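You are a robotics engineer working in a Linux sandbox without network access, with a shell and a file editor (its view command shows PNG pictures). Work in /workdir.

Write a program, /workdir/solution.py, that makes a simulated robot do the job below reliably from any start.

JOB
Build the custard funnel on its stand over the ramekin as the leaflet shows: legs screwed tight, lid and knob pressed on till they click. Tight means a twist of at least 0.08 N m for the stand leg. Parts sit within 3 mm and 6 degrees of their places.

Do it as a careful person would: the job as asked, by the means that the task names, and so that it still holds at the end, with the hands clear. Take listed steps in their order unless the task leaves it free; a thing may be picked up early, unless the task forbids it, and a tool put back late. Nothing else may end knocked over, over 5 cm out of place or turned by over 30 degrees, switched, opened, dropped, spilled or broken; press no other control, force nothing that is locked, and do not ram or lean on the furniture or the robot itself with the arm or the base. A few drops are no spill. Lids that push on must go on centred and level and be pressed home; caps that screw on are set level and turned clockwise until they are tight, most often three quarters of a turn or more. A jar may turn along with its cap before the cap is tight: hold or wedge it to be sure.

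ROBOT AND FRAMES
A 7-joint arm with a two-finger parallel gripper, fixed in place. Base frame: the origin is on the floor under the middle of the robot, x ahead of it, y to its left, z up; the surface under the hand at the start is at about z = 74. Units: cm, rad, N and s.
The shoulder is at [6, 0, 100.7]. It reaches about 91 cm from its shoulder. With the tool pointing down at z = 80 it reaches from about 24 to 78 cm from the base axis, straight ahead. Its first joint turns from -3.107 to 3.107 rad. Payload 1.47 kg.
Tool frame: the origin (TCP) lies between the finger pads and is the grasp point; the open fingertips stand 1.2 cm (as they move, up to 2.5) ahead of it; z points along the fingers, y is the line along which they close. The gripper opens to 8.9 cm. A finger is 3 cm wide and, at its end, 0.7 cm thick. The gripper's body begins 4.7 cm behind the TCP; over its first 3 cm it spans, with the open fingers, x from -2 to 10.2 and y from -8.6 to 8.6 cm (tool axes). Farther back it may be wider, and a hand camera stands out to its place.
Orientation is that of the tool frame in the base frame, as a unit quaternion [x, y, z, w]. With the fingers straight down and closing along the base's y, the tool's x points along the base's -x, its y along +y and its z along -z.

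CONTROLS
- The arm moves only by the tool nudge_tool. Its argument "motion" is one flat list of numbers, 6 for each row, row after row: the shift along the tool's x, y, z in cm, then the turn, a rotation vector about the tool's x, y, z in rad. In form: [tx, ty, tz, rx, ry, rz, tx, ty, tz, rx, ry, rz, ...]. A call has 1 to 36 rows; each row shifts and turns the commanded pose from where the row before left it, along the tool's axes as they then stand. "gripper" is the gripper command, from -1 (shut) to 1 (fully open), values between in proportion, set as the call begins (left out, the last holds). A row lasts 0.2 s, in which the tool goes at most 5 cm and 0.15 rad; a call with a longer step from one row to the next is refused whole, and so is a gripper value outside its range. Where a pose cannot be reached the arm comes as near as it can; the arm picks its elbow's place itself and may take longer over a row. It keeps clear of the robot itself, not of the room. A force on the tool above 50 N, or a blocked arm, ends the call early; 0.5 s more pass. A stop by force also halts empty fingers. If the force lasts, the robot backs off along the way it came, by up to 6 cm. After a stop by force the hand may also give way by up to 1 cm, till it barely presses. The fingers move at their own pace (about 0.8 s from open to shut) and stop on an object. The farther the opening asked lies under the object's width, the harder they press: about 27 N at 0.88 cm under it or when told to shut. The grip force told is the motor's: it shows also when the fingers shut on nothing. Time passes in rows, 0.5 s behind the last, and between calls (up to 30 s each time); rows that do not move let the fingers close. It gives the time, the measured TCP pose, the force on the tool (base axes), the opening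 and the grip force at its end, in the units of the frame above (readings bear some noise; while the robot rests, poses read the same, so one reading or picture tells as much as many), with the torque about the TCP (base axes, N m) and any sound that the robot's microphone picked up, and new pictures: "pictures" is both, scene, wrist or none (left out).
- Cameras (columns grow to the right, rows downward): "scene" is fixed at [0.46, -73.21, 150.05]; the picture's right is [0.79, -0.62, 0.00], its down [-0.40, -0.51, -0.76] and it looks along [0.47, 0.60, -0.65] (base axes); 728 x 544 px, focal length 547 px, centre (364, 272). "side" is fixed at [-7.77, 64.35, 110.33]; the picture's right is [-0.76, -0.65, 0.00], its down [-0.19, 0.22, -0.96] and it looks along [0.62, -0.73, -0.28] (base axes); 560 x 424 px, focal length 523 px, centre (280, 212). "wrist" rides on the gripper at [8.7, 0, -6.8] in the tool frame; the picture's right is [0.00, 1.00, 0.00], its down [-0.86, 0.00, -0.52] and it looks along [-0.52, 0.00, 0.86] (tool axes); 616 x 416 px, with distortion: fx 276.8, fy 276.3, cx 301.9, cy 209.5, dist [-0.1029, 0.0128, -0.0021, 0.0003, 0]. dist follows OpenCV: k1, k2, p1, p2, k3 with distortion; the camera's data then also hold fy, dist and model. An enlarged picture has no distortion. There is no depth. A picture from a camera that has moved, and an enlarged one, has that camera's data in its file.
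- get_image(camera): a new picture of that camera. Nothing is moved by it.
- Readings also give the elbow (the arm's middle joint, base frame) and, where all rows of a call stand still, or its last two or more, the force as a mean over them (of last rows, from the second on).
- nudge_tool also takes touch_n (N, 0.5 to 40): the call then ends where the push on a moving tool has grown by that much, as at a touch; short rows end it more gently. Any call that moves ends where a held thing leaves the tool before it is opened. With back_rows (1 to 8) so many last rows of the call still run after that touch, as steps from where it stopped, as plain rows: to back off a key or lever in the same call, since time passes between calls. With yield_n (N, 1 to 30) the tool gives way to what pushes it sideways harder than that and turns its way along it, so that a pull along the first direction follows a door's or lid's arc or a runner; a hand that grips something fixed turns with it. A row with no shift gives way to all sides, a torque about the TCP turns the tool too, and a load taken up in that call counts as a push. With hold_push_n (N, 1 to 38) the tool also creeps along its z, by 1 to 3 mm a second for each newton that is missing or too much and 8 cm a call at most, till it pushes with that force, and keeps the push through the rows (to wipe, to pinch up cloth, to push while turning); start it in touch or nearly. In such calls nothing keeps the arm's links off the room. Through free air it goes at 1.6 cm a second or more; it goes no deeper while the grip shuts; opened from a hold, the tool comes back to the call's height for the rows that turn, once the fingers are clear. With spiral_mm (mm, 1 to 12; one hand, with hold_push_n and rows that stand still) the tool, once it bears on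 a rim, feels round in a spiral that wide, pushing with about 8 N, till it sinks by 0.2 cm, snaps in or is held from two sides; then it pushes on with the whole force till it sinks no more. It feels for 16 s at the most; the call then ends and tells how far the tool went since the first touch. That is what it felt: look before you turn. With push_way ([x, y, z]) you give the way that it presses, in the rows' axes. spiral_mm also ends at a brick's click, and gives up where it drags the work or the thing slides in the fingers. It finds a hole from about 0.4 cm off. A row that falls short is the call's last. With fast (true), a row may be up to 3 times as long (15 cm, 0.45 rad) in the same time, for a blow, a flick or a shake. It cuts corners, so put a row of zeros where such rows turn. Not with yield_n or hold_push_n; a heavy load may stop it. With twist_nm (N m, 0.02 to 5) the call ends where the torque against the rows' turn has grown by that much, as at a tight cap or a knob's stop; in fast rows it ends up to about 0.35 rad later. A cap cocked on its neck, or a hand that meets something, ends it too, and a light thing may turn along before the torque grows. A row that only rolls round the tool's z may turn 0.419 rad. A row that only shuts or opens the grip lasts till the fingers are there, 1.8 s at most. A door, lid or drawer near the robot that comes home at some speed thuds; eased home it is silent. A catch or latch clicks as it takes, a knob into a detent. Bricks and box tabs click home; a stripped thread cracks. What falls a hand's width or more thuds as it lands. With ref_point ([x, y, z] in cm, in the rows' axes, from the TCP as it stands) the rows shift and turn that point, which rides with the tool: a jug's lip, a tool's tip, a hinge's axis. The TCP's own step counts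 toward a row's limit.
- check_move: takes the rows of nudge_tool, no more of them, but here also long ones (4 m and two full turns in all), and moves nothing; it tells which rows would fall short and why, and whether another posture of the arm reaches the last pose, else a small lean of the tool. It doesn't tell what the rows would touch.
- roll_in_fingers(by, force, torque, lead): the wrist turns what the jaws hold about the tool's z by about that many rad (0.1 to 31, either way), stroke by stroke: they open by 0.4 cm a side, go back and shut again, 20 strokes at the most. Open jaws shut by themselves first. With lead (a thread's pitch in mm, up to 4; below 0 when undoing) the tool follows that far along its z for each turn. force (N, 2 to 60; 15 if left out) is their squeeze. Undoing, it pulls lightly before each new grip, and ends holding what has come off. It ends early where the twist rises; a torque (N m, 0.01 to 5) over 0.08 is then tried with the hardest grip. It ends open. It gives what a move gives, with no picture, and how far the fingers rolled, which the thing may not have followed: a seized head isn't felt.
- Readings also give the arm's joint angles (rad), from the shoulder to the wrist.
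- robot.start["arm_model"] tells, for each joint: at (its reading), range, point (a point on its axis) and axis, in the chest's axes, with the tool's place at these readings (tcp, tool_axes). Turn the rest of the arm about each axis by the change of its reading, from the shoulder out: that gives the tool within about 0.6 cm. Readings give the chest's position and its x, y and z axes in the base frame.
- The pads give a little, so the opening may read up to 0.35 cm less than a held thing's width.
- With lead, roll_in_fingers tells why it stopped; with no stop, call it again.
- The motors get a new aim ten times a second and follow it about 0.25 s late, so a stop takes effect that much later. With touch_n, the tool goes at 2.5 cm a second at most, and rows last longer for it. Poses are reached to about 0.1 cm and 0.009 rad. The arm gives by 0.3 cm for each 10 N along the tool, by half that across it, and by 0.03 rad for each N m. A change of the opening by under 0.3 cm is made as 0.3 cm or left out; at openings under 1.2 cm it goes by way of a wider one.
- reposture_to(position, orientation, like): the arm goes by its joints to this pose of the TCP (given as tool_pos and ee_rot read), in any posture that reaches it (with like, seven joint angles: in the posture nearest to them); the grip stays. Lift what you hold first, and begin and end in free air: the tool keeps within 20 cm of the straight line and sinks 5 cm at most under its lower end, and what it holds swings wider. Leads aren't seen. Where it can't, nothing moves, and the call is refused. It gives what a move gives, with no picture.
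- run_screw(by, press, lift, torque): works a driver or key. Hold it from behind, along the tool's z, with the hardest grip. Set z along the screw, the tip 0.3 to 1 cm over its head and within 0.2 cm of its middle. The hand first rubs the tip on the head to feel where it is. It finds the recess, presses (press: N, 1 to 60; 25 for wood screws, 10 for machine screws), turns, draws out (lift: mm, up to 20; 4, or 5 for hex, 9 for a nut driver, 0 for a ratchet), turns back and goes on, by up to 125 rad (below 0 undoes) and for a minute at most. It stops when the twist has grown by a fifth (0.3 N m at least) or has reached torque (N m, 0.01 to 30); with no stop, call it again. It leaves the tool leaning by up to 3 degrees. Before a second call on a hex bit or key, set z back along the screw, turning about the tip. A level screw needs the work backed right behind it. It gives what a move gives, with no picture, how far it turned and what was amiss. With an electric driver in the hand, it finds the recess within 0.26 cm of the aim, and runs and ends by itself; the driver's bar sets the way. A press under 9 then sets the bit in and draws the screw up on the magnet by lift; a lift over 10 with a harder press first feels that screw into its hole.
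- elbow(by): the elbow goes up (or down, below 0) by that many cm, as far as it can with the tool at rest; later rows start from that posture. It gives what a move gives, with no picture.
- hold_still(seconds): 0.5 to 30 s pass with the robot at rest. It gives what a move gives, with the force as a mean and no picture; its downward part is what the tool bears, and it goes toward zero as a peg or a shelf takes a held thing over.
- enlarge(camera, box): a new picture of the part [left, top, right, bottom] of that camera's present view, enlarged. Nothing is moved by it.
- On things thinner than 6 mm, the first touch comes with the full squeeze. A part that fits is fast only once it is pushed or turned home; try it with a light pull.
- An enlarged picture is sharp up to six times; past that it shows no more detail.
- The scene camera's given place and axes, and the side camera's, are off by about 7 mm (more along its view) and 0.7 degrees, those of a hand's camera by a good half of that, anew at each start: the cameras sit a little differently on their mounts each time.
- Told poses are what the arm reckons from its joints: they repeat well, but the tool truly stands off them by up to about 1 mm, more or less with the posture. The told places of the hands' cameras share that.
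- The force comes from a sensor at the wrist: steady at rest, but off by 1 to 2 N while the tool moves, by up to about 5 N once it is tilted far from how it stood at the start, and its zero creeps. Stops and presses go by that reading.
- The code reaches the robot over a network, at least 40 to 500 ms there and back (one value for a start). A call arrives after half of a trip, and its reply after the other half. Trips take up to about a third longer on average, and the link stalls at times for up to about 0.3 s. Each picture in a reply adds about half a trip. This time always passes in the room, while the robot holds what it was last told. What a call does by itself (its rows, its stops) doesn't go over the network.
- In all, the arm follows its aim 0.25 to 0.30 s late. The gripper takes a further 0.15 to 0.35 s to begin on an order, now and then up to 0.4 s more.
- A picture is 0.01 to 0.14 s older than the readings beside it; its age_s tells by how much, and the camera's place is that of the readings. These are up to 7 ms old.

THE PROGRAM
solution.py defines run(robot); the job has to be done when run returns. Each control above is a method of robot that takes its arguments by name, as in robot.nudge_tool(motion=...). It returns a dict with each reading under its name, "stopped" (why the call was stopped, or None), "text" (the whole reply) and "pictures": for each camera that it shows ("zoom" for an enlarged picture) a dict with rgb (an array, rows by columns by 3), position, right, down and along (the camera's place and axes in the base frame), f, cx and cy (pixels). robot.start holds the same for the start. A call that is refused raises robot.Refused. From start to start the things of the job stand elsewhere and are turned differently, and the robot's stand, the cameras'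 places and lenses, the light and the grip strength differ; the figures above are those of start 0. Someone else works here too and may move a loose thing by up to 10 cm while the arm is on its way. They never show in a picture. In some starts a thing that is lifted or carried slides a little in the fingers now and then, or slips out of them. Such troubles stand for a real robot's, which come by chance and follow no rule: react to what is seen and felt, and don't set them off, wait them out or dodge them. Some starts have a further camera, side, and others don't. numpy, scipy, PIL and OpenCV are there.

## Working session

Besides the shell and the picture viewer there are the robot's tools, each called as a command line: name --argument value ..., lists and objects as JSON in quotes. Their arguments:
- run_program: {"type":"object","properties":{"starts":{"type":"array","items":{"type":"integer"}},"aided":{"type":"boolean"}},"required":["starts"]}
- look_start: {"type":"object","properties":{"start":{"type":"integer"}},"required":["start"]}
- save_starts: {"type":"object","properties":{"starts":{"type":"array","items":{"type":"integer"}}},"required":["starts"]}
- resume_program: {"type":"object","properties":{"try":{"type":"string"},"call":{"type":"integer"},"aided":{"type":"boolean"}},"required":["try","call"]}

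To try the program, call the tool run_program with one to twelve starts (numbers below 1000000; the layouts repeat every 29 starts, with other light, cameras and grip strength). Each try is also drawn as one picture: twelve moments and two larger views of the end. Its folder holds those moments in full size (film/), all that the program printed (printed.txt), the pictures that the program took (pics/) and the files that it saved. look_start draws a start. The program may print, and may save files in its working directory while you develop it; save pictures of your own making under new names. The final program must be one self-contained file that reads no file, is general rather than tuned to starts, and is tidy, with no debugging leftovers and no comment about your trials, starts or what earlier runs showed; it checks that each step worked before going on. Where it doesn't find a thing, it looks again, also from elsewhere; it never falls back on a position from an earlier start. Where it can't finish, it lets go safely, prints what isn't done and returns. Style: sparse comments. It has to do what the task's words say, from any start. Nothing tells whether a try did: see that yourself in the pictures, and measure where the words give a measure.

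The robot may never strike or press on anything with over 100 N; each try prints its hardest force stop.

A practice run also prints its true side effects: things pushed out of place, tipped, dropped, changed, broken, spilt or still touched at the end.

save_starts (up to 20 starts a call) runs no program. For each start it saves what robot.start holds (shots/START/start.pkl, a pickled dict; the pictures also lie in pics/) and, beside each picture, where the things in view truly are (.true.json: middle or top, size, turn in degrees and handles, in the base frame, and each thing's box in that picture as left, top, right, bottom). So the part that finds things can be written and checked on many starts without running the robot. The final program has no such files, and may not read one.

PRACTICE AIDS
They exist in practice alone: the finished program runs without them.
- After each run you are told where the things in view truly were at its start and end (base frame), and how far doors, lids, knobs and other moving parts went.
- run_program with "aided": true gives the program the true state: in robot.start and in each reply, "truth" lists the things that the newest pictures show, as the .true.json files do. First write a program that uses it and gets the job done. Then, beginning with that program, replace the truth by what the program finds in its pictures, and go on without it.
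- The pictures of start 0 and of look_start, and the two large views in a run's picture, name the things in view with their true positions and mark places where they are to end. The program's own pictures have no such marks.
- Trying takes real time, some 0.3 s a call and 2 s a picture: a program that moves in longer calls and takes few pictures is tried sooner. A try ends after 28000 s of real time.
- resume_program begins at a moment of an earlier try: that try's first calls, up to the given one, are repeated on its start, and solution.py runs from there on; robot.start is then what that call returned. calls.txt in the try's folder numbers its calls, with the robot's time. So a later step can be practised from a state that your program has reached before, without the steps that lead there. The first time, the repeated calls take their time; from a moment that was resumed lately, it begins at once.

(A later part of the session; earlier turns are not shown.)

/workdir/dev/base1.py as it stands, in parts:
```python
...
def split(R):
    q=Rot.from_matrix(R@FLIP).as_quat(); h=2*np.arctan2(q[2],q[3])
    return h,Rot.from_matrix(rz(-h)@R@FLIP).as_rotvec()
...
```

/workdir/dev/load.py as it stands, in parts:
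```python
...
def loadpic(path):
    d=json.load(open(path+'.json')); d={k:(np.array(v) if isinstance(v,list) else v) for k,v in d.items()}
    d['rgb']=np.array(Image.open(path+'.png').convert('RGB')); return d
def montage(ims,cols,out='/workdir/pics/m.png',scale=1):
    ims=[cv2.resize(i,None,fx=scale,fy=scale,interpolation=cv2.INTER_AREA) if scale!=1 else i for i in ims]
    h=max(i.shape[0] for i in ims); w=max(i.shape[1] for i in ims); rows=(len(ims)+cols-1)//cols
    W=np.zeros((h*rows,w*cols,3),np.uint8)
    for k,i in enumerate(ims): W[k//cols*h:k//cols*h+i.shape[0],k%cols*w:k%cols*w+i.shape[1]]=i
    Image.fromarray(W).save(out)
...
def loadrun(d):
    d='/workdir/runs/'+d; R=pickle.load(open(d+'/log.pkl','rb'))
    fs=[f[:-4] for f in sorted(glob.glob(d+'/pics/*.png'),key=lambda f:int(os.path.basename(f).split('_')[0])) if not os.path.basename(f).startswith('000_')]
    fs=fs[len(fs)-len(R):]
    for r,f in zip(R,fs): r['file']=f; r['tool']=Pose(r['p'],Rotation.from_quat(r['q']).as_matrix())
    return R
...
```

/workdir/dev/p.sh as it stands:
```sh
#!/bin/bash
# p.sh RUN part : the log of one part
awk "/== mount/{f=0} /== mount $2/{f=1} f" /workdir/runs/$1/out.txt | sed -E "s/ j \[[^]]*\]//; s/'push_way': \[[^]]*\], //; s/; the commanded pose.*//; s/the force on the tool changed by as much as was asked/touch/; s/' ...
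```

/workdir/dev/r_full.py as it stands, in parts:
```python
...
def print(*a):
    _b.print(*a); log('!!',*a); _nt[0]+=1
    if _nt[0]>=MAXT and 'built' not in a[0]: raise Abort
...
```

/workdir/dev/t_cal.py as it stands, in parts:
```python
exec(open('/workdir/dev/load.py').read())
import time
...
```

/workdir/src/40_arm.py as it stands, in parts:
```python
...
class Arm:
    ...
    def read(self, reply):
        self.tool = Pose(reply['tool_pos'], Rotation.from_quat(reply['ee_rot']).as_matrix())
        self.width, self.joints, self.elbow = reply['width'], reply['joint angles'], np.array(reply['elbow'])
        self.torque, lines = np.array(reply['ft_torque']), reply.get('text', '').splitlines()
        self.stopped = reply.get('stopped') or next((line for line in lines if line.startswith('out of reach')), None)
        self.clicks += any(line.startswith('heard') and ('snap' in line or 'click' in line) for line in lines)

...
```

run_program --starts '[117,118,120,122,123,126]' --aided true

```text
start 117: the program ran to its end; ended at 1315 s after 645 calls; force stops 0; side effects: none; picture: runs/024_start117/film.png
truly, at the start (base frame, cm): stand foot middle [37.4, 38.5, 75.1], turned 10.0 degrees; orange ramekin middle [16.9, 46.0, 77.3], turned -45.0 degrees; stand ring middle [11.2, 62.2, 76.3], turned -45.0 degrees; steel funnel middle [26.7, 56.0, 80.8], turned -45.0 degrees; plunger middle [59.6, 34.9, 82.4], turned -45.0 degrees; strainer disc middle [53.7, 29.3, 76.6], turned 165.0 degrees; coil spring middle [73.2, 12.9, 76.5], turned 96.0 degrees; spring collar middle [68.8, 25.7, 76.1], turned -45.0 degrees; finger bar middle [61.4, 21.1, 76.2], turned -45.0 degrees; stand leg middle [17.6, 75.7, 82.7], turned -45.0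 degrees; stand leg middle [21.9, 71.4, 82.7], turned -45.0 degrees; stand leg middle [26.1, 67.2, 82.7], turned -45.0 degrees; funnel lid middle [62.8, 3.8, 76.1], turned 149.0 degrees; plunger knob middle [67.9, 32.7, 76.4], turned -2.0 degrees; funnel valve board middle [59.3, 18.9, 75.6], turned -45.0 degrees
truly, at the end (base frame, cm): stand foot middle [37.3, 38.4, 75.1], turned 9.0 degrees; orange ramekin middle [37.2, 38.4, 77.6], turned -68.0 degrees; stand ring middle [38.3, 38.0, 89.8], turned -111.0 degrees; steel funnel middle [37.4, 38.4, 86.6], turned -82.0 degrees; plunger middle [37.4, 38.4, 88.6], turned 6.0 degrees; strainer disc middle [37.4, 38.4, 90.0], turned 173.0 degrees; coil spring middle [37.5, 38.3, 89.6], turned 45.0 degrees; spring collar middle [37.5, 38.4, 91.6], turned 22.0 degrees; finger bar middle [37.4, 38.4, 94.4], turned 129.0 degrees; stand leg middle [43.5, 36.0, 83.1], turned 48.0 degrees; stand leg middle [32.2, 34.3, 83.1], turned 38.0 degrees; stand leg middle [36.3, 44.9, 83.1], turned 121.0 degrees; funnel lid middle [37.4, 38.4, 92.7], turned -151.0 degrees; plunger knob middle [37.3, 38.3, 96.4], turned 23.0 degrees; funnel valve board middle [58.8, 19.5, 75.6], turned -44.0 degrees
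ramekin: dropped (injected)
ring: dropped (injected)
plunger: dropped (injected)
plunger: there is no way to take it
plunger: the stand has been moved
spring: dropped (injected)
collar: dropped (injected)
collar: the fingers met something
collar: it is no longer where it was
collar: the fingers met something
lid: dropped (injected)
bar: dropped (injected)
The funnel is built.

start 118: the program ran to its end; ended at 1805 s after 641 calls; force stops 0; side effects: none; picture: runs/024_start118/film.png
truly, at the start (base frame, cm): stand foot middle [54.0, -2.4, 75.1], turned -98.0 degrees; orange ramekin middle [40.9, 14.8, 77.3], turned -87.0 degrees; stand ring middle [47.4, 30.7, 76.3], turned -87.0 degrees; steel funnel middle [54.9, 15.8, 80.8], turned -87.0 degrees; plunger middle [60.2, -21.5, 82.4], turned -84.0 degrees; strainer disc middle [42.9, -23.3, 76.6], turned 80.0 degrees; coil spring middle [51.4, -47.8, 76.5], turned 178.0 degrees; spring collar middle [61.5, -34.4, 76.1], turned -84.0 degrees; finger bar middle [52.9, -33.3, 76.2], turned -84.0 degrees; stand leg middle [61.1, 36.5, 82.7], turned -87.0 degrees; stand leg middle [61.5, 30.5, 82.7], turned -87.0 degrees; stand leg middle [61.9, 24.5, 82.7], turned -87.0 degrees; funnel lid middle [37.2, -45.1, 76.1], turned -21.0 degrees; plunger knob middle [64.8, -38.2, 76.4], turned -163.0 degrees; funnel valve board middle [49.9, -33.6, 75.6], turned -84.0 degrees
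truly, at the end (base frame, cm): stand foot middle [53.9, -2.4, 75.1], turned -97.0 degrees; orange ramekin middle [54.0, -2.3, 77.6], turned -163.0 degrees; stand ring middle [54.9, -2.5, 89.8], turned -97.0 degrees; steel funnel middle [59.0, 4.7, 77.7], turned -62.0 degrees; plunger middle [60.2, -21.5, 82.4], turned -84.0 degrees; strainer disc middle [42.9, -23.3, 76.6], turned 80.0 degrees; coil spring middle [51.4, -47.8, 76.5], turned 178.0 degrees; spring collar middle [61.5, -34.4, 76.1], turned -84.0 degrees; finger bar middle [52.9, -33.3, 76.2], turned -84.0 degrees; stand leg middle [50.0, -7.6, 83.1], turned -20.0 degrees; stand leg middle [51.4, 3.7, 83.1], turned 56.0 degrees; stand leg middle [60.5, -3.2, 83.1], turned 49.0 degrees; funnel lid middle [37.2, -45.1, 76.1], turned -21.0 degrees; plunger knob middle [64.8, -38.2, 76.4], turned -163.0 degrees; funnel leaflet middle [82.6, -9.7, 87.3], turned -86.0 degrees; funnel valve board middle [49.9, -33.6, 75.6], turned -84.0 degrees
funnel: dropped (injected)
funnel: it is not to be seen
funnel: it is not to be seen
funnel: it is not to be seen
funnel: it is not to be seen
funnel: it is not to be seen
funnel: it is not to be seen
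funnel: it is not to be seen
funnel: it is not to be seen
funnel: it is not to be seen
Stopped: the funnel could not be fitted. Not done: funnel, plunger, strainer, spring, collar, lid, bar, knob

start 120: the program ran to its end; ended at 555 s after 244 calls; force stops 0; side effects: none; picture: runs/024_start120/film.png
truly, at the start (base frame, cm): stand foot middle [34.4, -18.5, 75.1], turned -170.0 degrees; orange ramekin middle [29.0, -0.1, 77.3], turned -91.0 degrees; stand ring middle [36.8, 15.2, 76.3], turned -91.0 degrees; steel funnel middle [43.0, -0.3, 80.8], turned -91.0 degrees; plunger middle [51.3, -37.9, 82.4], turned -90.0 degrees; strainer disc middle [40.8, -36.9, 76.6], turned 40.0 degrees; coil spring middle [38.5, -59.0, 76.5], turned 28.0 degrees; spring collar middle [51.2, -50.9, 76.1], turned -90.0 degrees; finger bar middle [42.8, -48.8, 76.2], turned -90.0 degrees; stand leg middle [50.9, 19.9, 82.7], turned -91.0 degrees; stand leg middle [50.8, 13.9, 82.7], turned -91.0 degrees; stand leg middle [50.6, 7.9, 82.7], turned -91.0 degrees; funnel lid middle [30.3, -58.0, 76.1], turned -105.0 degrees; plunger knob middle [27.9, -47.6, 76.4], turned -59.0 degrees; funnel valve board middle [39.8, -48.8, 75.6], turned -90.0 degrees; funnel leaflet middle [70.8, -30.8, 87.3], turned -91.0 degrees
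truly, at the end (base frame, cm): stand foot middle [34.5, -18.5, 75.1], turned -171.0 degrees; orange ramekin middle [34.5, -18.6, 77.6], turned -109.0 degrees; stand ring middle [36.8, 15.2, 76.3], turned -91.0 degrees; steel funnel middle [43.0, -0.3, 80.8], turned -91.0 degrees; plunger middle [51.3, -37.9, 82.4], turned -90.0 degrees; strainer disc middle [40.8, -36.9, 76.6], turned 40.0 degrees; coil spring middle [38.5, -59.0, 76.5], turned 28.0 degrees; spring collar middle [51.2, -50.9, 76.1], turned -90.0 degrees; finger bar middle [42.8, -48.8, 76.2], turned -90.0 degrees; stand leg middle [50.9, 19.9, 82.7], turned -91.0 degrees; stand leg middle [54.0, 20.9, 76.6], turned 28.0 degrees; stand leg middle [39.6, -14.4, 83.1], turned 31.0 degrees; funnel lid middle [30.3, -58.0, 76.1], turned -105.0 degrees; plunger knob middle [27.9, -47.6, 76.4], turned -59.0 degrees; funnel leaflet middle [70.8, -30.8, 87.3], turned -91.0 degrees; funnel stand board middle [39.2, 8.6, 76.7], turned -91.0 degrees
leg 2: dropped (injected)
leg 2: there is no way to take it
leg 2: there is no way to take it
leg 2: there is no way to take it
leg 2: there is no way to take it
leg 2: there is no way to take it
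leg 2: there is no way to take it
leg 2: there is no way to take it
leg 2: there is no way to take it
leg 2: there is no way to take it
Stopped: the leg 2 could not be fitted. Not done: leg 2, leg 3, ring, funnel, plunger, strainer, spring, collar, lid, bar, knob

start 122: the program ran to its end; ended at 551 s after 263 calls; force stops 0; side effects: none; picture: runs/024_start122/film.png
truly, at the start (base frame, cm): stand foot middle [41.8, -15.9, 75.1], turned -95.0 degrees; orange ramekin middle [27.6, 3.9, 77.3], turned 113.0 degrees; stand ring middle [38.3, 19.4, 76.3], turned -93.0 degrees; steel funnel middle [44.0, 3.8, 80.8], turned -93.0 degrees; plunger middle [51.1, -33.4, 82.4], turned -92.0 degrees; strainer disc middle [31.7, -31.6, 76.6], turned -77.0 degrees; coil spring middle [37.9, -39.9, 76.5], turned 52.0 degrees; spring collar middle [50.7, -46.4, 76.1], turned -92.0 degrees; finger bar middle [42.3, -44.2, 76.2], turned -92.0 degrees; stand leg middle [52.6, 23.6, 82.7], turned -93.0 degrees; stand leg middle [52.2, 17.6, 82.7], turned -93.0 degrees; stand leg middle [51.9, 11.7, 82.7], turned -93.0 degrees; funnel lid middle [29.1, -45.6, 76.1], turned 96.0 degrees; plunger knob middle [29.1, -54.4, 76.4], turned 122.0 degrees; funnel stand board middle [40.4, 12.8, 76.7], turned -93.0 degrees; funnel leaflet middle [69.4, -13.3, 87.3], turned -91.0 degrees
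truly, at the end (base frame, cm): stand foot middle [41.8, -15.9, 75.1], turned -95.0 degrees; orange ramekin middle [41.8, -15.9, 77.6], turned 75.0 degrees; stand ring middle [38.2, 19.4, 76.3], turned -94.0 degrees; steel funnel middle [43.9, 3.8, 80.8], turned -93.0 degrees; plunger middle [51.1, -33.4, 82.4], turned -92.0 degrees; strainer disc middle [31.7, -31.6, 76.6], turned -77.0 degrees; coil spring middle [37.9, -39.9, 76.5], turned 52.0 degrees; spring collar middle [50.7, -46.4, 76.1], turned -92.0 degrees; finger bar middle [42.3, -44.2, 76.2], turned -92.0 degrees; stand leg middle [52.6, 23.6, 82.7], turned -93.0 degrees; stand leg middle [47.7, 21.5, 75.6], turned -160.0 degrees; stand leg middle [48.4, -16.5, 83.1], turned 24.0 degrees; funnel lid middle [29.1, -45.6, 76.1], turned 96.0 degrees; plunger knob middle [29.1, -54.4, 76.4], turned 122.0 degrees; funnel stand board middle [40.4, 12.8, 76.7], turned -93.0 degrees; funnel leaflet middle [69.4, -13.3, 87.3], turned -91.0 degrees
ramekin: dropped (injected)
leg 1: dropped (injected)
leg 2: dropped (injected)
leg 2: it missed its socket
leg 2: it missed its socket
leg 2: it missed its socket
leg 2: the fingers met something
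leg 2: the fingers met something
leg 2: the fingers met something
leg 2: the fingers met something
leg 2: the fingers met something
leg 2: the fingers met something
Stopped: the leg 2 could not be fitted. Not done: leg 2, leg 3, ring, funnel, plunger, strainer, spring, collar, lid, bar, knob

start 123: the program ran to its end; ended at 260 s after 144 calls; force stops 0; side effects: none; picture: runs/024_start123/film.png
truly, at the start (base frame, cm): stand foot middle [40.1, -10.0, 75.1], turned -118.0 degrees; orange ramekin middle [27.4, 8.8, 77.3], turned 164.0 degrees; stand ring middle [37.0, 26.1, 76.3], turned -89.0 degrees; steel funnel middle [43.8, 10.9, 80.8], turned -89.0 degrees; plunger middle [51.8, -27.5, 82.4], turned -90.0 degrees; strainer disc middle [40.2, -28.9, 76.6], turned 177.0 degrees; coil spring middle [59.7, -36.9, 75.6], turned -178.0 degrees; spring collar middle [51.8, -40.5, 76.1], turned -90.0 degrees; finger bar middle [43.3, -38.5, 76.2], turned -90.0 degrees; stand leg middle [50.9, 31.4, 82.7], turned -89.0 degrees; stand leg middle [51.0, 25.4, 82.7], turned -89.0 degrees; stand leg middle [51.1, 19.4, 82.7], turned -89.0 degrees; funnel lid middle [29.0, -49.9, 76.1], turned -128.0 degrees; plunger knob middle [59.8, -47.7, 75.5], turned -14.0 degrees; funnel leaflet middle [69.1, -7.9, 87.3], turned -94.0 degrees; funnel stand board middle [39.6, 19.6, 76.7], turned -89.0 degrees
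truly, at the end (base frame, cm): stand foot middle [40.1, -10.0, 75.1], turned -118.0 degrees; orange ramekin middle [40.1, -10.0, 77.6], turned 102.0 degrees; stand ring middle [37.0, 26.1, 76.3], turned -89.0 degrees; steel funnel middle [43.8, 10.9, 80.8], turned -89.0 degrees; plunger middle [51.8, -27.5, 82.4], turned -90.0 degrees; strainer disc middle [40.2, -28.9, 76.6], turned 177.0 degrees; coil spring middle [59.7, -36.9, 75.6], turned -178.0 degrees; spring collar middle [51.8, -40.5, 76.1], turned -90.0 degrees; finger bar middle [43.3, -38.5, 76.2], turned -90.0 degrees; stand leg middle [50.9, 31.4, 82.7], turned -89.0 degrees; stand leg middle [51.0, 25.4, 82.7], turned -89.0 degrees; stand leg middle [50.7, 8.0, 75.6], turned 10.0 degrees; funnel lid middle [29.0, -49.9, 76.1], turned -128.0 degrees; plunger knob middle [59.8, -47.7, 75.5], turned -14.0 degrees; funnel stand board middle [39.6, 19.6, 76.7], turned -89.0 degrees; funnel leaflet middle [69.1, -7.9, 87.3], turned -94.0 degrees
ramekin: dropped (injected)
leg 1: dropped (injected)
leg 1: there is no way to take it
leg 1: there is no way to take it
leg 1: there is no way to take it
leg 1: there is no way to take it
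leg 1: there is no way to take it
leg 1: there is no way to take it
leg 1: there is no way to take it
leg 1: there is no way to take it
leg 1: there is no way to take it
Stopped: the leg 1 could not be fitted. Not done: leg 1, leg 2, leg 3, ring, funnel, plunger, strainer, spring, collar, lid, bar, knob

start 126: the program ran to its end; ended at 328 s after 165 calls; force stops 0; side effects: none; picture: runs/024_start126/film.png
truly, at the start (base frame, cm): stand foot middle [46.0, -17.2, 75.1], turned 76.0 degrees; orange ramekin middle [31.2, 2.7, 77.3], turned 20.0 degrees; stand ring middle [40.7, 18.6, 76.3], turned -88.0 degrees; steel funnel middle [47.8, 3.6, 80.8], turned -88.0 degrees; plunger middle [56.8, -32.5, 82.4], turned -90.0 degrees; strainer disc middle [40.3, -36.2, 76.6], turned 12.0 degrees; coil spring middle [65.3, -43.0, 75.6], turned 105.0 degrees; spring collar middle [56.8, -45.5, 76.1], turned -90.0 degrees; finger bar middle [48.3, -43.5, 76.2], turned -90.0 degrees; stand leg middle [54.5, 24.2, 82.7], turned -88.0 degrees; stand leg middle [54.7, 18.2, 82.7], turned -88.0 degrees; stand leg middle [55.0, 12.2, 82.7], turned -88.0 degrees; funnel lid middle [42.9, -55.3, 76.1], turned 107.0 degrees; plunger knob middle [52.7, -48.4, 76.4], turned 123.0 degrees; funnel stand board middle [43.5, 12.2, 76.7], turned -88.0 degrees; funnel leaflet middle [75.7, -7.2, 87.3], turned -86.0 degrees
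truly, at the end (base frame, cm): stand foot middle [46.0, -17.2, 75.1], turned 76.0 degrees; orange ramekin middle [46.0, -17.2, 77.6], turned -9.0 degrees; stand ring middle [40.7, 18.6, 76.3], turned -88.0 degrees; steel funnel middle [47.8, 3.6, 80.8], turned -88.0 degrees; plunger middle [56.8, -32.5, 82.4], turned -90.0 degrees; strainer disc middle [40.3, -36.2, 76.6], turned 12.0 degrees; coil spring middle [65.3, -43.0, 75.6], turned 105.0 degrees; spring collar middle [56.8, -45.5, 76.1], turned -90.0 degrees; finger bar middle [48.3, -43.5, 76.2], turned -90.0 degrees; stand leg middle [54.5, 24.2, 82.7], turned -88.0 degrees; stand leg middle [54.7, 18.2, 82.7], turned -88.0 degrees; stand leg middle [53.0, 9.1, 83.5], turned -91.0 degrees; funnel lid middle [42.9, -55.3, 76.1], turned 107.0 degrees; plunger knob middle [52.7, -48.4, 76.4], turned 123.0 degrees; funnel stand board middle [43.5, 12.2, 76.7], turned -88.0 degrees; funnel leaflet middle [75.7, -7.2, 87.3], turned -86.0 degrees
ramekin: dropped (injected)
leg 1: dropped (injected)
leg 1: there is no way to take it
leg 1: there is no way to take it
leg 1: there is no way to take it
leg 1: it is no longer where it was
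leg 1: there is no way to take it
leg 1: there is no way to take it
leg 1: there is no way to take it
leg 1: there is no way to take it
leg 1: there is no way to take it
Stopped: the leg 1 could not be fitted. Not done: leg 1, leg 2, leg 3, ring, funnel, plunger, strainer, spring, collar, lid, bar, knob
```

```bash
cd /workdir && python3 - <<'EOF'
import glob,re,numpy as np
for f in sorted(glob.glob('runs/0[12]*/out.txt')):
    if int(f[5:8])<19: continue
    out=[]
    for l in open(f):
        m=re.search(r'check_grip (\w+(?: \d)?) by \[([^\]]*)\]',l)
        if m:
            v=np.array(m.group(2).split(),float)
            if np.abs(v).max()>0.25: out.append('%s %s'%(m.group(1),v))
    if out: print(f[5:-8],'; '.join(out))
EOF
```

```text
020_start30 leg 1 [ 0.14 -0.08 -0.98]; leg 2 [ 0.07 -0.11 -0.51]; leg 3 [ 0.12 -0.09 -0.51]; funnel [ 0.02 -0.04 -0.45]; spring [ 0.02 -0.09  0.26]; bar [ 0.04 -0.07 -0.51]
020_start45 spring [-0.01  0.01  0.38]; lid [-0.11 -0.05 -0.26]
020_start48 spring [0.05 0.09 0.31]
020_start63 spring [ 0.   -0.05  0.3 ]
020_start64 spring [-0.09 -0.06  0.28]
020_start68 spring [-0.07 -0.05  0.31]; spring [-0.06 -0.01  0.34]; spring [0.09 0.01 0.39]; spring [-0.02 -0.02  0.39]; spring [ 0.08 -0.23  0.27]; spring [ 0.11 -0.15  0.35]
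020_start69 strainer [ 0.04 -0.02 -0.34]; spring [0.01 0.04 0.29]; lid [-0.01  0.05 -0.87]
020_start70 spring [-0.01 -0.08  0.33]
022_start62 leg 3 [ 0.   -0.09 -1.3 ]; funnel [ 0.12  0.18 -0.37]; funnel [ 0.04 -0.   -0.61]
022_start65 ramekin [ 0.28 -0.02  0.03]
022_start69 leg 1 [-0.01 -0.05 -0.81]
023_start65 ring [ 0.31  0.   -0.04]
023_start95 knob [-0.32 -0.17 -0.28]
024_start117 plunger [ 0.08 -0.27 -0.  ]
```

```bash
cd /workdir && grep -H -A1 '^@@ drop' runs/024*/out.txt | grep -v '#' ; grep -H '^@@' runs/024*/out.txt | sed 's/runs.024_//; s/.out.txt//' | cut -c1-200
```

```text
runs/024_start117/out.txt:@@ drop ramekin h 11.3
--
runs/024_start117/out.txt:@@ drop ring h 13.5
--
runs/024_start117/out.txt:@@ drop plunger h 11.8
--
runs/024_start117/out.txt:@@ drop spring h 9.9
--
runs/024_start117/out.txt:@@ drop collar h 6.3
--
runs/024_start117/out.txt:@@ drop lid h 3.8
--
runs/024_start117/out.txt:@@ drop bar h 2.8
--
runs/024_start118/out.txt:@@ drop funnel h 12.4
--
runs/024_start120/out.txt:@@ drop leg 2 h 12.7
--
runs/024_start122/out.txt:@@ drop ramekin h 2.9
--
runs/024_start122/out.txt:@@ drop leg 1 h 3.4
--
runs/024_start122/out.txt:@@ drop leg 2 h 10.2
--
runs/024_start123/out.txt:@@ drop ramekin h 12.0
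--
runs/024_start123/out.txt:@@ drop leg 1 h 9.5
--
runs/024_start126/out.txt:@@ drop ramekin h 2.4
--
runs/024_start126/out.txt:@@ drop leg 1 h 10.8
start117:@@ drop ramekin h 11.3
start117:@@ now [([15.6, 47.4, 77.3], 0)]
start117:@@ drop ring h 13.5
start117:@@ now [([6.0, 64.7, 76.0], 8)]
start117:@@ drop plunger h 11.8
start117:@@ now [([61.2, 28.4, 75.6], 93)]
start117:@@ drop spring h 9.9
start117:@@ now [([69.1, 15.6, 76.5], 0)]
start117:@@ drop collar h 6.3
start117:@@ now [([70.6, 28.4, 75.3], 180)]
start117:@@ drop lid h 3.8
start117:@@ now [([62.8, 4.4, 76.1], 0)]
start117:@@ drop bar h 2.8
start117:@@ now [([60.8, 21.7, 76.2], 0)]
start118:@@ drop funnel h 12.4
start118:@@ now [([59.0, 4.7, 77.7], 70)]
start120:@@ drop leg 2 h 12.7
start120:@@ now [([50.9, 19.9, 82.7], 0), ([54.0, 20.9, 76.6], 107), ([39.6, -14.4, 83.1], 0)]
start122:@@ drop ramekin h 2.9
start122:@@ now [([26.0, 6.6, 77.3], 0)]
start122:@@ drop leg 1 h 3.4
start122:@@ now [([52.6, 23.6, 82.7], 0), ([52.2, 17.6, 82.7], 0), ([51.8, 11.6, 82.7], 0)]
start122:@@ drop leg 2 h 10.2
start122:@@ now [([52.6, 23.6, 82.7], 0), ([47.4, 21.4, 75.6], 90), ([48.4, -16.5, 83.1], 0)]
start123:@@ drop ramekin h 12.0
start123:@@ now [([26.7, 12.6, 77.3], 0)]
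start123:@@ drop leg 1 h 9.5
start123:@@ now [([50.9, 31.4, 82.7], 0), ([51.0, 25.4, 82.7], 0), ([50.7, 8.0, 75.6], 90)]
start126:@@ drop ramekin h 2.4
start126:@@ now [([30.9, 0.2, 77.3], 0)]
start126:@@ drop leg 1 h 10.8
start126:@@ now [([54.5, 24.2, 82.7], 0), ([54.7, 18.2, 82.7], 0), ([53.0, 9.1, 83.5], 34)]
```

```bash
cd /workdir && W=200 dev/p.sh 024_start122 'leg 2' | sed -n '14,100p'
```

```text
 #148 t308.9 n1 [52.35 17.63 88.85] F [-0.5 0.6 -0.5] Mz 0.0 w 1.41 
 #149 t312.5 n15 {'touch_n': 6} [52.34 17.72 93.76] F [-0.4 0.3 -0.6] Mz 0.0 w 1.41 
 > fetch leg 2 
 #150 t314.1 n5 [52.39 17.73 103.96] F [-0.4 0.4 -0.7] Mz 0.0 w 1.41 
 #151 t315.1 n2 [51.05 13.42 103.97] F [-0.3 0.7 -0.6] Mz 0.01 w 1.41 
@@ drop leg 2 h 10.2
 #152 t316.7 n1 {g-0.28} [51.07 13.41 104.] F [-0.4 0.5 -0.1] Mz 0.01 w 3.2 
 #153 t318.1 n1 {g-1.0} [51.08 13.41 104.] F [-0.2 0.5 0.1] Mz 0.01 w 0.0 
@@ now [([52.6, 23.6, 82.7], 0), ([47.4, 21.4, 75.6], 90), ([48.4, -16.5, 83.1], 0)]
!! leg 2: dropped (injected)
 #155 t319.8 n5 [51. 13.38 107.95] F [-0.3 0.6 0.] Mz 0.0 w 0.0 
 #156 t321.2 n1 {g-0.28} [51. 13.38 107.94] F [-0.5 0.4 -0.2] Mz 0.0 w 3.2 
 #157 t323.0 n6 {g1.0} [52.35 4.24 100.01] F [-0.5 0.5 0.2] Mz 0.01 w 8.83 
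 #159 t325.2 n7 {g1.0} [47.02 21.87 100.01] F [-0.4 0.5 0.] Mz 0.01 w 8.83 
 settle leg 0.05 [50.79 13.96 82.58] by [-0.09 0.57 -0.02] err [-1.81 -9.64 -0.12] tilt 3.1/0
 settle leg 0.40 [49.71 15.77 75.26] by [0.08 0.14 0.56] err [2.31 -5.63 -0.34] tilt 88.6/90
 settle leg 0.25 [51.16 12.56 75.66] by [0.02 -0.07 0.06] err [3.76 -8.84 0.06] tilt 88.9/90
 settle leg 0.40 [49.77 15.81 75.51] by [0.05 0.04 0.25] err [2.37 -5.59 -0.09] tilt 86.9/90
 > examine leg 2 0 
 #161 t328.1 n2 {g1.0} [45.39 24.05 92.99] F [-0.2 0.4 -0.1] Mz 0.0 w 8.83 
 #163 t330.2 n7 {g1.0} [51.75 6.6 92.89] F [-0.5 0.3 0.] Mz 0.0 w 8.83 
 settle leg 0.42 [49.76 16.11 75.73] by [-0.01 0.29 0.22] err [2.36 -5.29 0.13] tilt 90.0/90
 settle leg 0.49 [49.02 17.44 75.2] by [0.25 -0.12 0.5] err [1.62 -3.96 -0.4] tilt 86.0/90
 settle leg 0.39 [50.22 14.92 75.68] by [0.21 0.1 0.08] err [2.82 -6.48 0.08] tilt 92.0/90
 settle leg 0.49 [49.11 17.51 75.53] by [0.09 0.06 0.33] err [1.71 -3.89 -0.07] tilt 86.3/90
 > examine leg 2 0 
 > choose_hold leg 2 cost 4.44 lean 1.01 head -1.70 open 3.2 contact [-1.2 0. 1.49]
 #165 t339.1 n27 {g-0.28} [47.2 22.66 80.91] F [-1.1 0.8 -0.4] Mz 0.09 w 3.23 
 settle leg 0.39 [49.05 17.48 75.53] by [-0.06 -0.02 0.] err [1.65 -3.92 -0.07] tilt 86.3/90
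 #167 t342.3 n12 {'touch_n': 4} [47.06 22.49 77.68] F [-0.8 0.4 -0.8] Mz 0.09 w 3.23 
 #168 t343.7 n1 {g-1.0} [47.06 22.49 77.67] F [-0.7 0.3 -0.5] Mz 0.08 w 1.6 
 #169 t344.5 n1 [47.06 22.48 77.97] F [-0.9 0.6 -1.2] Mz 0.07 w 1.6 
 #170 t348.1 n15 {'touch_n': 6} [47.12 22.53 82.79] F [-0.9 0.8 -1.2] Mz 0.07 w 1.6 
 > fetch leg 2 
 #171 t356.2 n36 [38.96 -7.69 108.02] F [-0.9 0.5 -0.9] Mz 0.03 w 1.6 
 #172 t357.4 n3 [38.12 -8.33 107.69] F [-0.4 0.5 -0.6] Mz 0.01 w 1.6 
 #173 t358.4 n0 {'by': 25} [38.16 -8.34 107.65] F [-0.6 0.5 -0.6] Mz 0.02 w 1.6 ['out of reach, approached as far as the arm can: row 1']
 > track_stand True 0.63 [41.82 -15.9 75.1] -5.1 err [0.02 -0. 0.] tilt 0.0/0
 > check_grip leg 2 by [-0.01 -0.04 0.01] err [-0.1 0.21 -4.25] tilt 0.6/4
 #176 t366.9 n35 {'touch_n': 5} [38.87 -8.22 91.11] F [-0.2 0.5 -0.7] Mz 0.01 w 1.6 
 > track_stand True 0.58 [41.87 -15.84 75.1] -5.1 err [0.07 0.06 0.] tilt 0.0/0
 > check_grip leg 2 by [0.03 0.03 -0.] err [0.03 0.24 -4.2] tilt 0.2/4
 > line_up leg 2 0 [0.91 5.89 0. 1.96]
 #179 t368.2 n1 [38.73 -8. 90.24] F [-0.5 0.4 -0.5] Mz 0.03 w 1.6 
 #180 t372.5 n18 {'touch_n': 3} [38.86 -8.18 88.06] F [-0.4 0.5 -0.8] Mz 0.03 w 1.6 
!! leg 2: it missed its socket
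 #181 t374.9 n9 [38.81 -8.09 97.08] F [-0.6 0.4 -0.8] Mz 0.04 w 1.6 
 #182 t376.7 n5 [38.76 -8.03 107.57] F [-0.4 0.3 -0.9] Mz 0.02 w 1.6 
 > track_stand True 0.60 [41.83 -15.86 75.1] -5.1 err [0.03 0.04 0.] tilt 0.0/0
 > check_grip leg 2 by [0.04 -0.24 0.04] err [-0.02 0.05 -4.19] tilt 3.0/4
 #185 t385.0 n35 {'touch_n': 5} [38.86 -8.19 91.22] F [-0.5 0.4 -0.5] Mz 0.03 w 1.6 
 > track_stand True 0.59 [41.86 -15.85 75.1] -5.2 err [0.06 0.05 0.] tilt 0.0/0
 > check_grip leg 2 by [0.02 0.2 -0.04] err [0.03 0.44 -4.27] tilt 2.0/6
 > line_up leg 2 1 [0.91 5.89 0. 1.96]
 #188 t386.4 n1 [39. -8.03 90.34] F [-0.4 0.1 -0.5] Mz 0.03 w 1.6 
 #189 t390.6 n18 {'touch_n': 3} [38.8 -8.08 88.05] F [-0.4 0.4 -0.6] Mz 0.03 w 1.6 
!! leg 2: it missed its socket
 #190 t393.0 n9 [38.8 -8.04 97.04] F [-0.5 0.2 -1.] Mz 0.03 w 1.6 
 #191 t394.8 n5 [38.9 -8.04 107.63] F [-0.1 0.6 -0.7] Mz 0.02 w 1.6 
 > track_stand True 0.60 [41.83 -15.86 75.1] -5.1 err [0.03 0.04 0.] tilt 0.0/0
 > check_grip leg 2 by [-0.05 -0.2 0.11] err [0.05 0.09 -4.09] tilt 2.4/4
 #194 t403.1 n35 {'touch_n': 5} [39.1 -8.12 91.16] F [-0.5 0.4 -0.7] Mz 0.03 w 1.6 
 > track_stand True 0.60 [41.85 -15.85 75.1] -5.2 err [0.05 0.05 0.] tilt 0.0/0
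 > check_grip leg 2 by [0.02 0.16 -0.08] err [0.12 0.38 -4.23] tilt 2.0/7
 > line_up leg 2 2 [1.03 5.89 0. 1.57]
 #197 t404.5 n1 [38.8 -8.05 90.27] F [-0.2 0.5 -0.5] Mz 0.01 w 1.6 
 #198 t408.7 n18 {'touch_n': 3} [38.86 -8.12 88.05] F [-0.3 0.3 -0.9] Mz 0.01 w 1.6 
!! leg 2: it missed its socket
 #199 t411.1 n9 [38.86 -8.1 97.11] F [-0.3 0.4 -0.8] Mz 0.01 w 1.6 
 #200 t419.2 n36 [46.36 22.28 101.78] F [-0.9 0.4 -1.] Mz 0.07 w 1.6 
 #201 t421.0 n6 [46.48 22.3 84.55] F [-1.1 0.1 -1.4] Mz 0.09 w 1.6 
 #202 t429.1 n36 {'touch_n': 3} [46.26 22.28 77.79] F [-0.4 0.4 -0.3] Mz 0.06 w 1.6 ["stopped in row 36: touch
 #203 t430.5 n1 {g-0.28} [46.33 22.22 77.91] F [0.2 0.1 2.6] Mz 0.03 w 3.2 
 > set_down leg 2 
 #204 t431.5 n2 [46.24 22.16 82.77] F [-1.1 0.5 -0.8] Mz 0.07 w 3.2 
 #205 t436.8 n23 [45.56 -6.14 97.19] F [0.3 0.4 0.2] Mz 0.01 w 3.2 
 #206 t438.1 n0 {'by': 25} [45.57 -6.19 97.14] F [0.4 0.1 0.] Mz 0.0 w 3.2 ['out of reach, approached as far as the arm can: row 1']
 #208 t440.4 n8 [37.25 -24.93 97.2] F [0.1 0.3 0.2] Mz 0.0 w 3.2 
 #209 t441.5 n0 {'by': 25} [37.27 -24.92 97.18] F [0. 0.3 -0.1] Mz 0.0 w 3.2 ['out of reach, approached as far as the arm can: row 1']
 > look_around 
 settle foot 0.40 [41.91 -15.91 75.1] by [0.06 -0.06 0.] err [0.11 -0.01 0.] tilt 0.0/0
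 settle None 0.04 [41.91 -15.92 75.7] by [0. -0.01 0.] 
 settle None 0.02 [41.93 -15.92 75.7] by [0.02 -0.01 0.] 
 settle None 0.03 [41.92 -15.94 75.7] by [0.01 -0.03 0.] 
 settle None 0.03 [41.9 -15.92 75.7] by [-0.01 -0.01 0.] 
 settle None 0.03 [41.89 -15.9 75.7] by [-0.02 0.02 0.] 
 settle None 0.02 [41.89 -15.89 75.7] by [-0.02 0.02 0.] 
```

```bash
cd /workdir && W=200 dev/p.sh 024_start117 'plunger' | grep -v 'settle None' | sed -n '18,90p'
```

```text
 #329 t704.4 n1 [55.96 34.63 106.39] F [0.3 -0.6 -0.6] Mz -0.02 w 0.6 
@@ drop plunger h 11.8
 #330 t705.7 n1 {g-0.32} [55.8 34.66 106.58] F [-0.3 -0.7 0.3] Mz -0.02 w 3.0 
 #331 t707.0 n1 {g-1.0} [55.8 34.66 106.57] F [-0.4 -0.8 0.3] Mz -0.02 w 0.0 
@@ now [([61.2, 28.4, 75.6], 93)]
!! plunger: dropped (injected)
 #333 t708.1 n1 [55.79 34.75 108.05] F [-0.4 -0.8 0.6] Mz -0.01 w 0.0 
 #334 t709.4 n1 {g-0.32} [55.78 34.75 108.06] F [-0.4 -0.9 0.3] Mz -0.02 w 3.0 
 #335 t711.3 n6 {g1.0} [59.67 26.32 99.29] F [-0.1 -0.5 0.7] Mz -0.02 w 8.88 
 #337 t713.6 n7 {g1.0} [49.43 41.22 99.28] F [-0.2 -0.7 0.4] Mz -0.01 w 8.88 
 settle plunger 0.04 [56.01 34.59 82.33] by [0.25 -0.17 -0.02] err [-5.19 6.19 6.73] tilt 4.2/93
 settle plunger 0.10 [58.36 36.28 74.6] by [0.35 -0.23 -0.07] err [-2.84 7.88 -1.] tilt 93.7/93
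 settle plunger 0.03 [53.7 32.7 75.49] by [-0.06 0.18 -0.08] err [-7.5 4.3 -0.11] tilt 91.2/93
 settle plunger 0.10 [58.34 36.28 74.53] by [-0.02 -0.01 -0.06] err [-2.86 7.88 -1.07] tilt 95.0/93
 > examine plunger 0 
 #339 t716.6 n1 [49.34 42.71 96.88] F [-0.2 -0.7 0.5] Mz -0.01 w 8.88 
 #341 t719.1 n8 [61.11 25.89 96.94] F [-0.1 -0.4 0.2] Mz -0.01 w 8.88 
 > look_around 
 #343 t724.3 n9 {g1.0} [65.86 28.95 99.33] F [-0.4 -0.7 0.1] Mz -0.02 w 8.88 
 #345 t726.6 n7 {g1.0} [49.11 31.5 99.19] F [-0.4 -0.8 0.2] Mz -0.01 w 8.88 
 settle plunger 0.03 [57.65 31.97 81.99] by [-0.51 -0.1 -0.36] err [-3.55 3.57 6.39] tilt 1.7/93
 settle plunger 0.06 [57.52 32.08 81.32] by [-0.14 0.02 -0.13] err [-3.68 3.68 5.72] tilt 1.5/93
 settle plunger 0.23 [59.51 30.02 75.67] by [-0.15 0.21 0.1] err [-1.69 1.62 0.07] tilt 92.5/93
 settle plunger 0.24 [59.52 30.03 75.73] by [0.01 0.01 0.06] err [-1.68 1.63 0.13] tilt 92.2/93
 > examine plunger 0.9 
 #347 t729.6 n2 {g1.0} [50.03 30.36 94.03] F [-0.3 -0.9 0.1] Mz -0.01 w 8.88 
 #349 t731.9 n7 {g1.0} [68.24 26.87 92.83] F [-0.1 -0.9 0.3] Mz -0.01 w 8.88 
 settle plunger 0.22 [59.38 30.08 75.64] by [-0.14 0.05 -0.09] err [-1.82 1.68 0.04] tilt 90.7/93
 settle plunger 0.35 [61.01 28.34 75.59] by [-0.01 0.05 0.02] err [-0.19 -0.06 -0.01] tilt 94.4/93
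 settle plunger 0.04 [57.92 31.56 82.37] by [-0.1 0.02 -0.08] err [-3.28 3.16 6.77] tilt 1.6/93
 settle plunger 0.33 [61.01 28.35 75.61] by [-0. 0.01 0.02] err [-0.19 -0.05 0.01] tilt 94.9/93
 > examine plunger 0.9 
!! plunger: there is no way to take it
 #351 t736.2 n9 [65.97 25.92 101.8] F [-0.3 -0.9 0.7] Mz -0.02 w 8.88 
 #352 t739.0 n10 {g1.0} [63.75 19.55 92.64] F [-0.2 -0.8 0.5] Mz -0.02 w 8.88 
 #354 t741.2 n7 {g1.0} [55.45 35.54 92.5] F [-0.4 -0.5 0.5] Mz -0.01 w 8.88 
 settle plunger 0.37 [61.12 28.37 75.66] by [0.12 0.03 0.05] err [-0.08 -0.03 0.06] tilt 91.9/93
 settle plunger 0.29 [61.04 28.32 75.51] by [0.03 -0.02 -0.07] err [-0.16 -0.08 -0.09] tilt 94.9/93
 settle plunger 0.31 [63.6 25.82 75.72] by [0.34 -0.28 0.15] err [2.4 -2.58 0.12] tilt 87.6/93
 settle plunger 0.32 [61.13 28.39 75.64] by [0. 0.01 -0.03] err [-0.07 -0.01 0.04] tilt 92.1/93
 > examine plunger 0 
 > choose_hold plunger cost 5.60 lean 0.51 head 1.95 open 1.6 contact [-1.2 0. 2.31]
 #356 t749.0 n25 {g-0.64} [65.38 23.9 81.18] F [-0.3 -0.8 0.4] Mz -0.03 w 1.64 
 settle plunger 0.52 [61.12 28.37 75.64] by [-0. -0.02 -0.] err [-0.08 -0.03 0.04] tilt 92.1/93
 #358 t752.3 n12 {'touch_n': 4} [65.43 23.87 78.] F [-0.5 -0.6 0.2] Mz -0.03 w 1.64 
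 #359 t753.8 n1 {g-1.0} [65.42 23.88 78.] F [-0.6 -0.7 0.2] Mz -0.03 w 0.6 
 #360 t754.6 n1 [65.44 23.88 78.3] F [-0.2 -0.9 -0.3] Mz -0.04 w 0.6 
 #361 t758.3 n15 {'touch_n': 6} [65.41 23.82 83.24] F [-0.2 -1.2 -0.2] Mz -0.05 w 0.6 
 > fetch plunger 
 #362 t764.1 n25 [36. 40.41 109.09] F [0.1 -1. 0.3] Mz 0.03 w 0.6 
 > track_stand False 0.00 [37.37 38.28 89.85] -21.5 err [-0.07 -0.05 0.05] tilt 0.6/0
 #364 t768.4 n17 [29.11 44.16 111.9] F [-0.1 -1.2 -0.2] Mz -0.01 w 0.6 
 #366 t770.9 n8 [44.86 31.27 111.77] F [-0.3 -0.7 0.1] Mz -0.01 w 0.6 
 > look_around 
 settle ring 0.31 [37.33 38.33 89.85] by [-0.04 0.04 0.] err [-0.1 -0.01 0.05] tilt 0.0/0
 settle ring 0.31 [37.34 38.33 89.85] by [-0.01 0. 0.] err [-0.09 0. 0.05] tilt 0.0/0
 > track_stand True 0.44 [37.37 38.34 89.85] -21.6 err [-0.06 0. 0.05] tilt 0.0/0
 > search_stand 
!! plunger: the stand has been moved
 #368 t774.3 n1 [44.86 31.28 111.87] F [0. -0.6 -0.2] Mz -0.01 w 0.6 
 #369 t778.7 n18 [35.39 39.82 109.3] F [0.1 -1.2 0.4] Mz 0.08 w 0.6 
 > track_stand True 0.40 [37.27 38.37 89.85] -21.7 err [-0.17 0.04 0.05] tilt 0.0/0
 > check_grip plunger by [0.08 -0.27 -0.] err [-0.2 0.05 -0.03] tilt 2.4/3
 #372 t784.8 n23 {'touch_n': 5} [35.32 39.85 99.08] F [-0.4 -1. 0.] Mz 0.1 w 0.6 
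 > track_stand True 0.59 [37.38 38.25 89.85] -21.9 err [-0.05 -0.09 0.05] tilt 0.0/0
 > check_grip plunger by [-0.25 0.18 0.08] err [-0.42 0.19 -0.06] tilt 2.8/0
 > line_up plunger 1 [0.35 3.93 0. 0.]
 #375 t786.4 n1 [35.51 39.87 98.07] F [0. -1.2 0.] Mz 0.1 w 0.6 
 #376 t792.9 n31 {'touch_n': 3} [35.54 39.69 94.63] F [0. -0.5 1.4] Mz 0.06 w 0.6 ["stopped in row 30: touch
 > lower plunger 
 #377 t794.4 n1 {g-0.32} [35.54 39.69 94.63] F [0. -0.8 0.8] Mz 0.06 w 3.0 
 #378 t795.5 n2 [35.62 39.7 98.62] F [-0.3 -1.3 0.1] Mz 0.12 w 3.0 
 #379 t800.2 n20 {g1.0} [29.71 41.47 103.44] F [-0.3 -1. 0.5] Mz -0.01 w 8.84 
```

```bash
cd /workdir && for a in "024_start120:leg 2" "024_start123:leg 1" "024_start126:leg 1" "024_start118:funnel"; do echo "--- $a"; W=200 dev/p.sh "${a%%:*}" "${a##*:}" | awk '/injected/{f=1} f' | grep -E 'settle (leg|funnel)|>|!!' | head -16; done
```

```text
--- 024_start120:leg 2
!! leg 2: dropped (injected)
 settle leg 0.05 [50.43 12.93 82.63] by [-0.2 -0.02 0.03] err [-0.47 -6.97 -0.07] tilt 3.2/0
 settle leg 0.12 [52.02 14.36 75.76] by [-0.12 -0.09 0.16] err [-1.98 -6.54 -0.84] tilt 88.3/107
 settle leg 0.07 [50.59 11.34 75.34] by [-0.04 -0.11 -0.26] err [-3.41 -9.56 -1.26] tilt 85.9/107
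 settle leg 0.09 [51.96 14.4 75.81] by [-0.05 0.04 0.06] err [-2.04 -6.5 -0.79] tilt 88.1/107
 > examine leg 2 0 
 > look_around 
 settle leg 0.09 [54.96 23.56 75.68] by [-0.07 0.2 0.08] err [0.96 2.66 -0.92] tilt 94.0/107
 settle leg 0.14 [53.74 20.94 74.85] by [-0.04 -0.16 0.15] err [-0.26 0.04 -1.75] tilt 88.6/107
 settle leg 0.19 [56.17 22.97 74.63] by [-0.11 -0.13 -0.07] err [2.17 2.07 -1.97] tilt 90.6/107
 settle leg 0.19 [56.16 22.96 74.62] by [-0.01 -0.01 -0.] err [2.16 2.06 -1.98] tilt 90.7/107
 > examine leg 2 0.9 
 settle leg 0.25 [56.32 16.82 74.89] by [0.09 -0.23 -0.71] err [2.32 -4.08 -1.71] tilt 89.9/107
 settle leg 0.25 [56.29 15.42 74.92] by [0.05 -0.13 0.22] err [2.29 -5.48 -1.68] tilt 90.3/107
 settle leg 0.24 [55.18 19.08 74.36] by [-0.06 0.02 -0.34] err [1.18 -1.82 -2.24] tilt 88.6/107
 settle leg 0.27 [56.29 15.38 74.9] by [0.01 -0.04 -0.02] err [2.29 -5.52 -1.7] tilt 90.3/107
--- 024_start123:leg 1
!! leg 1: dropped (injected)
 settle leg 0.02 [50.23 16.92 82.63] by [0.23 0.32 0.03] err [-0.77 -8.48 -0.07] tilt 3.0/0
 settle leg 0.30 [49.36 14.49 75.12] by [0.12 0.14 0.42] err [-1.34 6.49 -0.48] tilt 97.4/90
 settle leg 0.22 [49.07 16.93 75.61] by [0.07 -0.42 0.01] err [-1.63 8.93 0.01] tilt 90.3/90
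 settle leg 0.30 [49.4 14.51 75.27] by [0.04 0.01 0.14] err [-1.3 6.51 -0.33] tilt 98.3/90
 > examine leg 1 0 
 settle leg 0.32 [49.4 14.42 75.22] by [0. -0.09 -0.04] err [-1.3 6.42 -0.38] tilt 93.9/90
 settle leg 0.42 [49.83 12.42 75.5] by [-0.07 0.16 -0.1] err [-0.87 4.42 -0.1] tilt 88.4/90
 settle leg 0.25 [49.1 16.62 75.44] by [-0.06 0.36 -0.16] err [-1.6 8.62 -0.16] tilt 91.0/90
 settle leg 0.41 [49.81 12.5 75.49] by [-0.02 0.09 -0.01] err [-0.89 4.5 -0.11] tilt 89.0/90
 > examine leg 1 0 
!! leg 1: there is no way to take it
 settle leg 0.38 [49.89 12.61 75.76] by [0.08 0.1 0.27] err [-0.81 4.61 0.16] tilt 89.5/90
 settle leg 0.49 [50.31 10.35 75.85] by [-0.01 0.1 0.25] err [-0.39 2.35 0.25] tilt 90.1/90
 settle leg 0.33 [49.58 14.3 75.73] by [0.02 0.3 0.13] err [-1.12 6.3 0.13] tilt 93.2/90
 settle leg 0.48 [50.33 10.39 75.95] by [0.02 0.04 0.1] err [-0.37 2.39 0.35] tilt 90.0/90
--- 024_start126:leg 1
!! leg 1: dropped (injected)
 settle leg 0.02 [54.76 11.75 82.59] by [-0.13 0.13 -0.01] err [1.76 2.65 -0.91] tilt 3.0/34
 settle leg 0.07 [52.57 11.85 75.62] by [-0.07 -0.02 0.02] err [-0.43 2.75 -7.88] tilt 92.9/34
 settle leg 0.10 [55.45 13.19 75.56] by [0.06 0.07 -0.04] err [0.75 -5.01 -7.14] tilt 90.6/0
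 settle leg 0.09 [55.61 13.27 75.56] by [0.16 0.08 0.] err [0.91 -4.93 -7.14] tilt 90.9/0
 > examine leg 1 0 
 > look_around 
 settle leg 0.27 [60.23 15.5 74.91] by [0.04 -0.22 -0.69] err [5.53 -2.7 -7.79] tilt 90.1/0
 settle leg 0.28 [60.27 14.21 74.86] by [0.09 0.24 0.16] err [5.57 -3.99 -7.84] tilt 89.7/0
 settle leg 0.24 [60.19 17.46 74.62] by [0. -0.01 -0.08] err [5.49 -0.74 -8.08] tilt 87.6/0
 settle leg 0.28 [60.28 14.23 74.87] by [0.01 0.02 0.01] err [5.58 -3.97 -7.83] tilt 90.2/0
 > examine leg 1 0.9 
 settle leg 0.18 [60.19 14.52 75.22] by [-0.1 0.29 0.36] err [5.49 -3.68 -7.48] tilt 93.1/0
 settle leg 0.29 [60.33 12.49 74.89] by [0.05 0.26 0.19] err [5.63 -5.71 -7.81] tilt 89.1/0
 settle leg 0.27 [60.16 16.44 74.9] by [0.12 -0.04 0.21] err [5.46 -1.76 -7.8] tilt 89.8/0
 settle leg 0.29 [60.33 12.56 74.92] by [-0. 0.08 0.03] err [5.63 -5.64 -7.78] tilt 89.6/0
--- 024_start118:funnel
!! funnel: dropped (injected)
 settle funnel 0.03 [54.25 12.55 80.65] by [-0.03 0.09 0.15] err [-4.75 7.85 2.95] tilt 2.1/70
 settle funnel 0.02 [55.39 13.91 77.5] by [0.12 -0.05 -0.03] err [-3.61 9.21 -0.2] tilt 55.8/70
 settle funnel 0.01 [52.04 14.36 77.55] by [0.01 0.15 0.02] err [-6.96 9.66 -0.15] tilt 59.0/70
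 settle funnel 0.03 [54.26 12.57 80.67] by [0.01 0.01 0.02] err [-4.74 7.87 2.97] tilt 2.4/70
 > examine funnel 0 
 > look_around 
 settle funnel 0.11 [58.65 4.68 77.01] by [-0.13 -0.49 -0.52] err [-0.35 -0.02 -0.69] tilt 56.3/70
 settle funnel 0.13 [58.46 4.25 77.36] by [-0.07 0.09 -0.17] err [-0.54 -0.45 -0.34] tilt 57.4/70
 settle funnel 0.07 [60.74 6.27 77.41] by [0.21 -0.39 -0.12] err [1.74 1.57 -0.29] tilt 54.1/70
 settle funnel 0.14 [58.46 4.29 77.33] by [-0. 0.04 -0.03] err [-0.54 -0.41 -0.37] tilt 57.4/70
 > examine funnel 0.9 
 settle funnel 0.01 [42.25 25.05 78.53] by [-0.53 0.38 0.1] err [-16.75 20.35 0.83] tilt 62.9/70
 settle funnel 0.03 [41.13 25.5 78.51] by [-0.4 -0.17 0.08] err [-17.87 20.8 0.81] tilt 55.3/70
 settle funnel 0.03 [45.19 22.54 78.48] by [0.16 0.12 0.05] err [-13.81 17.84 0.78] tilt 60.0/70
 settle funnel 0.03 [45.09 22.56 78.57] by [-0.1 0.02 0.09] err [-13.91 17.86 0.87] tilt 60.0/70
```

```bash
cd /workdir && python3 - <<'EOF'
exec(open('/workdir/dev/load.py').read())
ims=[]
for run,ids in (('024_start122',(158,160,162,164)),('024_start120',(None,)),('024_start123',(None,))):
    R=loadrun(run)
    if ids[0] is None:
        k=[i for i,r in enumerate(R) if r['cam']=='scene'][-1]; sel=R[k+1:k+5] if '123' in run else R[k+3:k+7]
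    else: sel=[r for r in R if int(r['id'].split('_')[0]) in ids]
    for r in sel:
        im=loadpic(r['file'])['rgb'].copy(); cv2.putText(im,run[-3:]+' '+r['id']+' '+r['tag'],(5,20),0,0.6,(255,255,0),2); ims.append(im)
montage(ims,4,scale=0.62)
EOF
```

```text
(no output)
```

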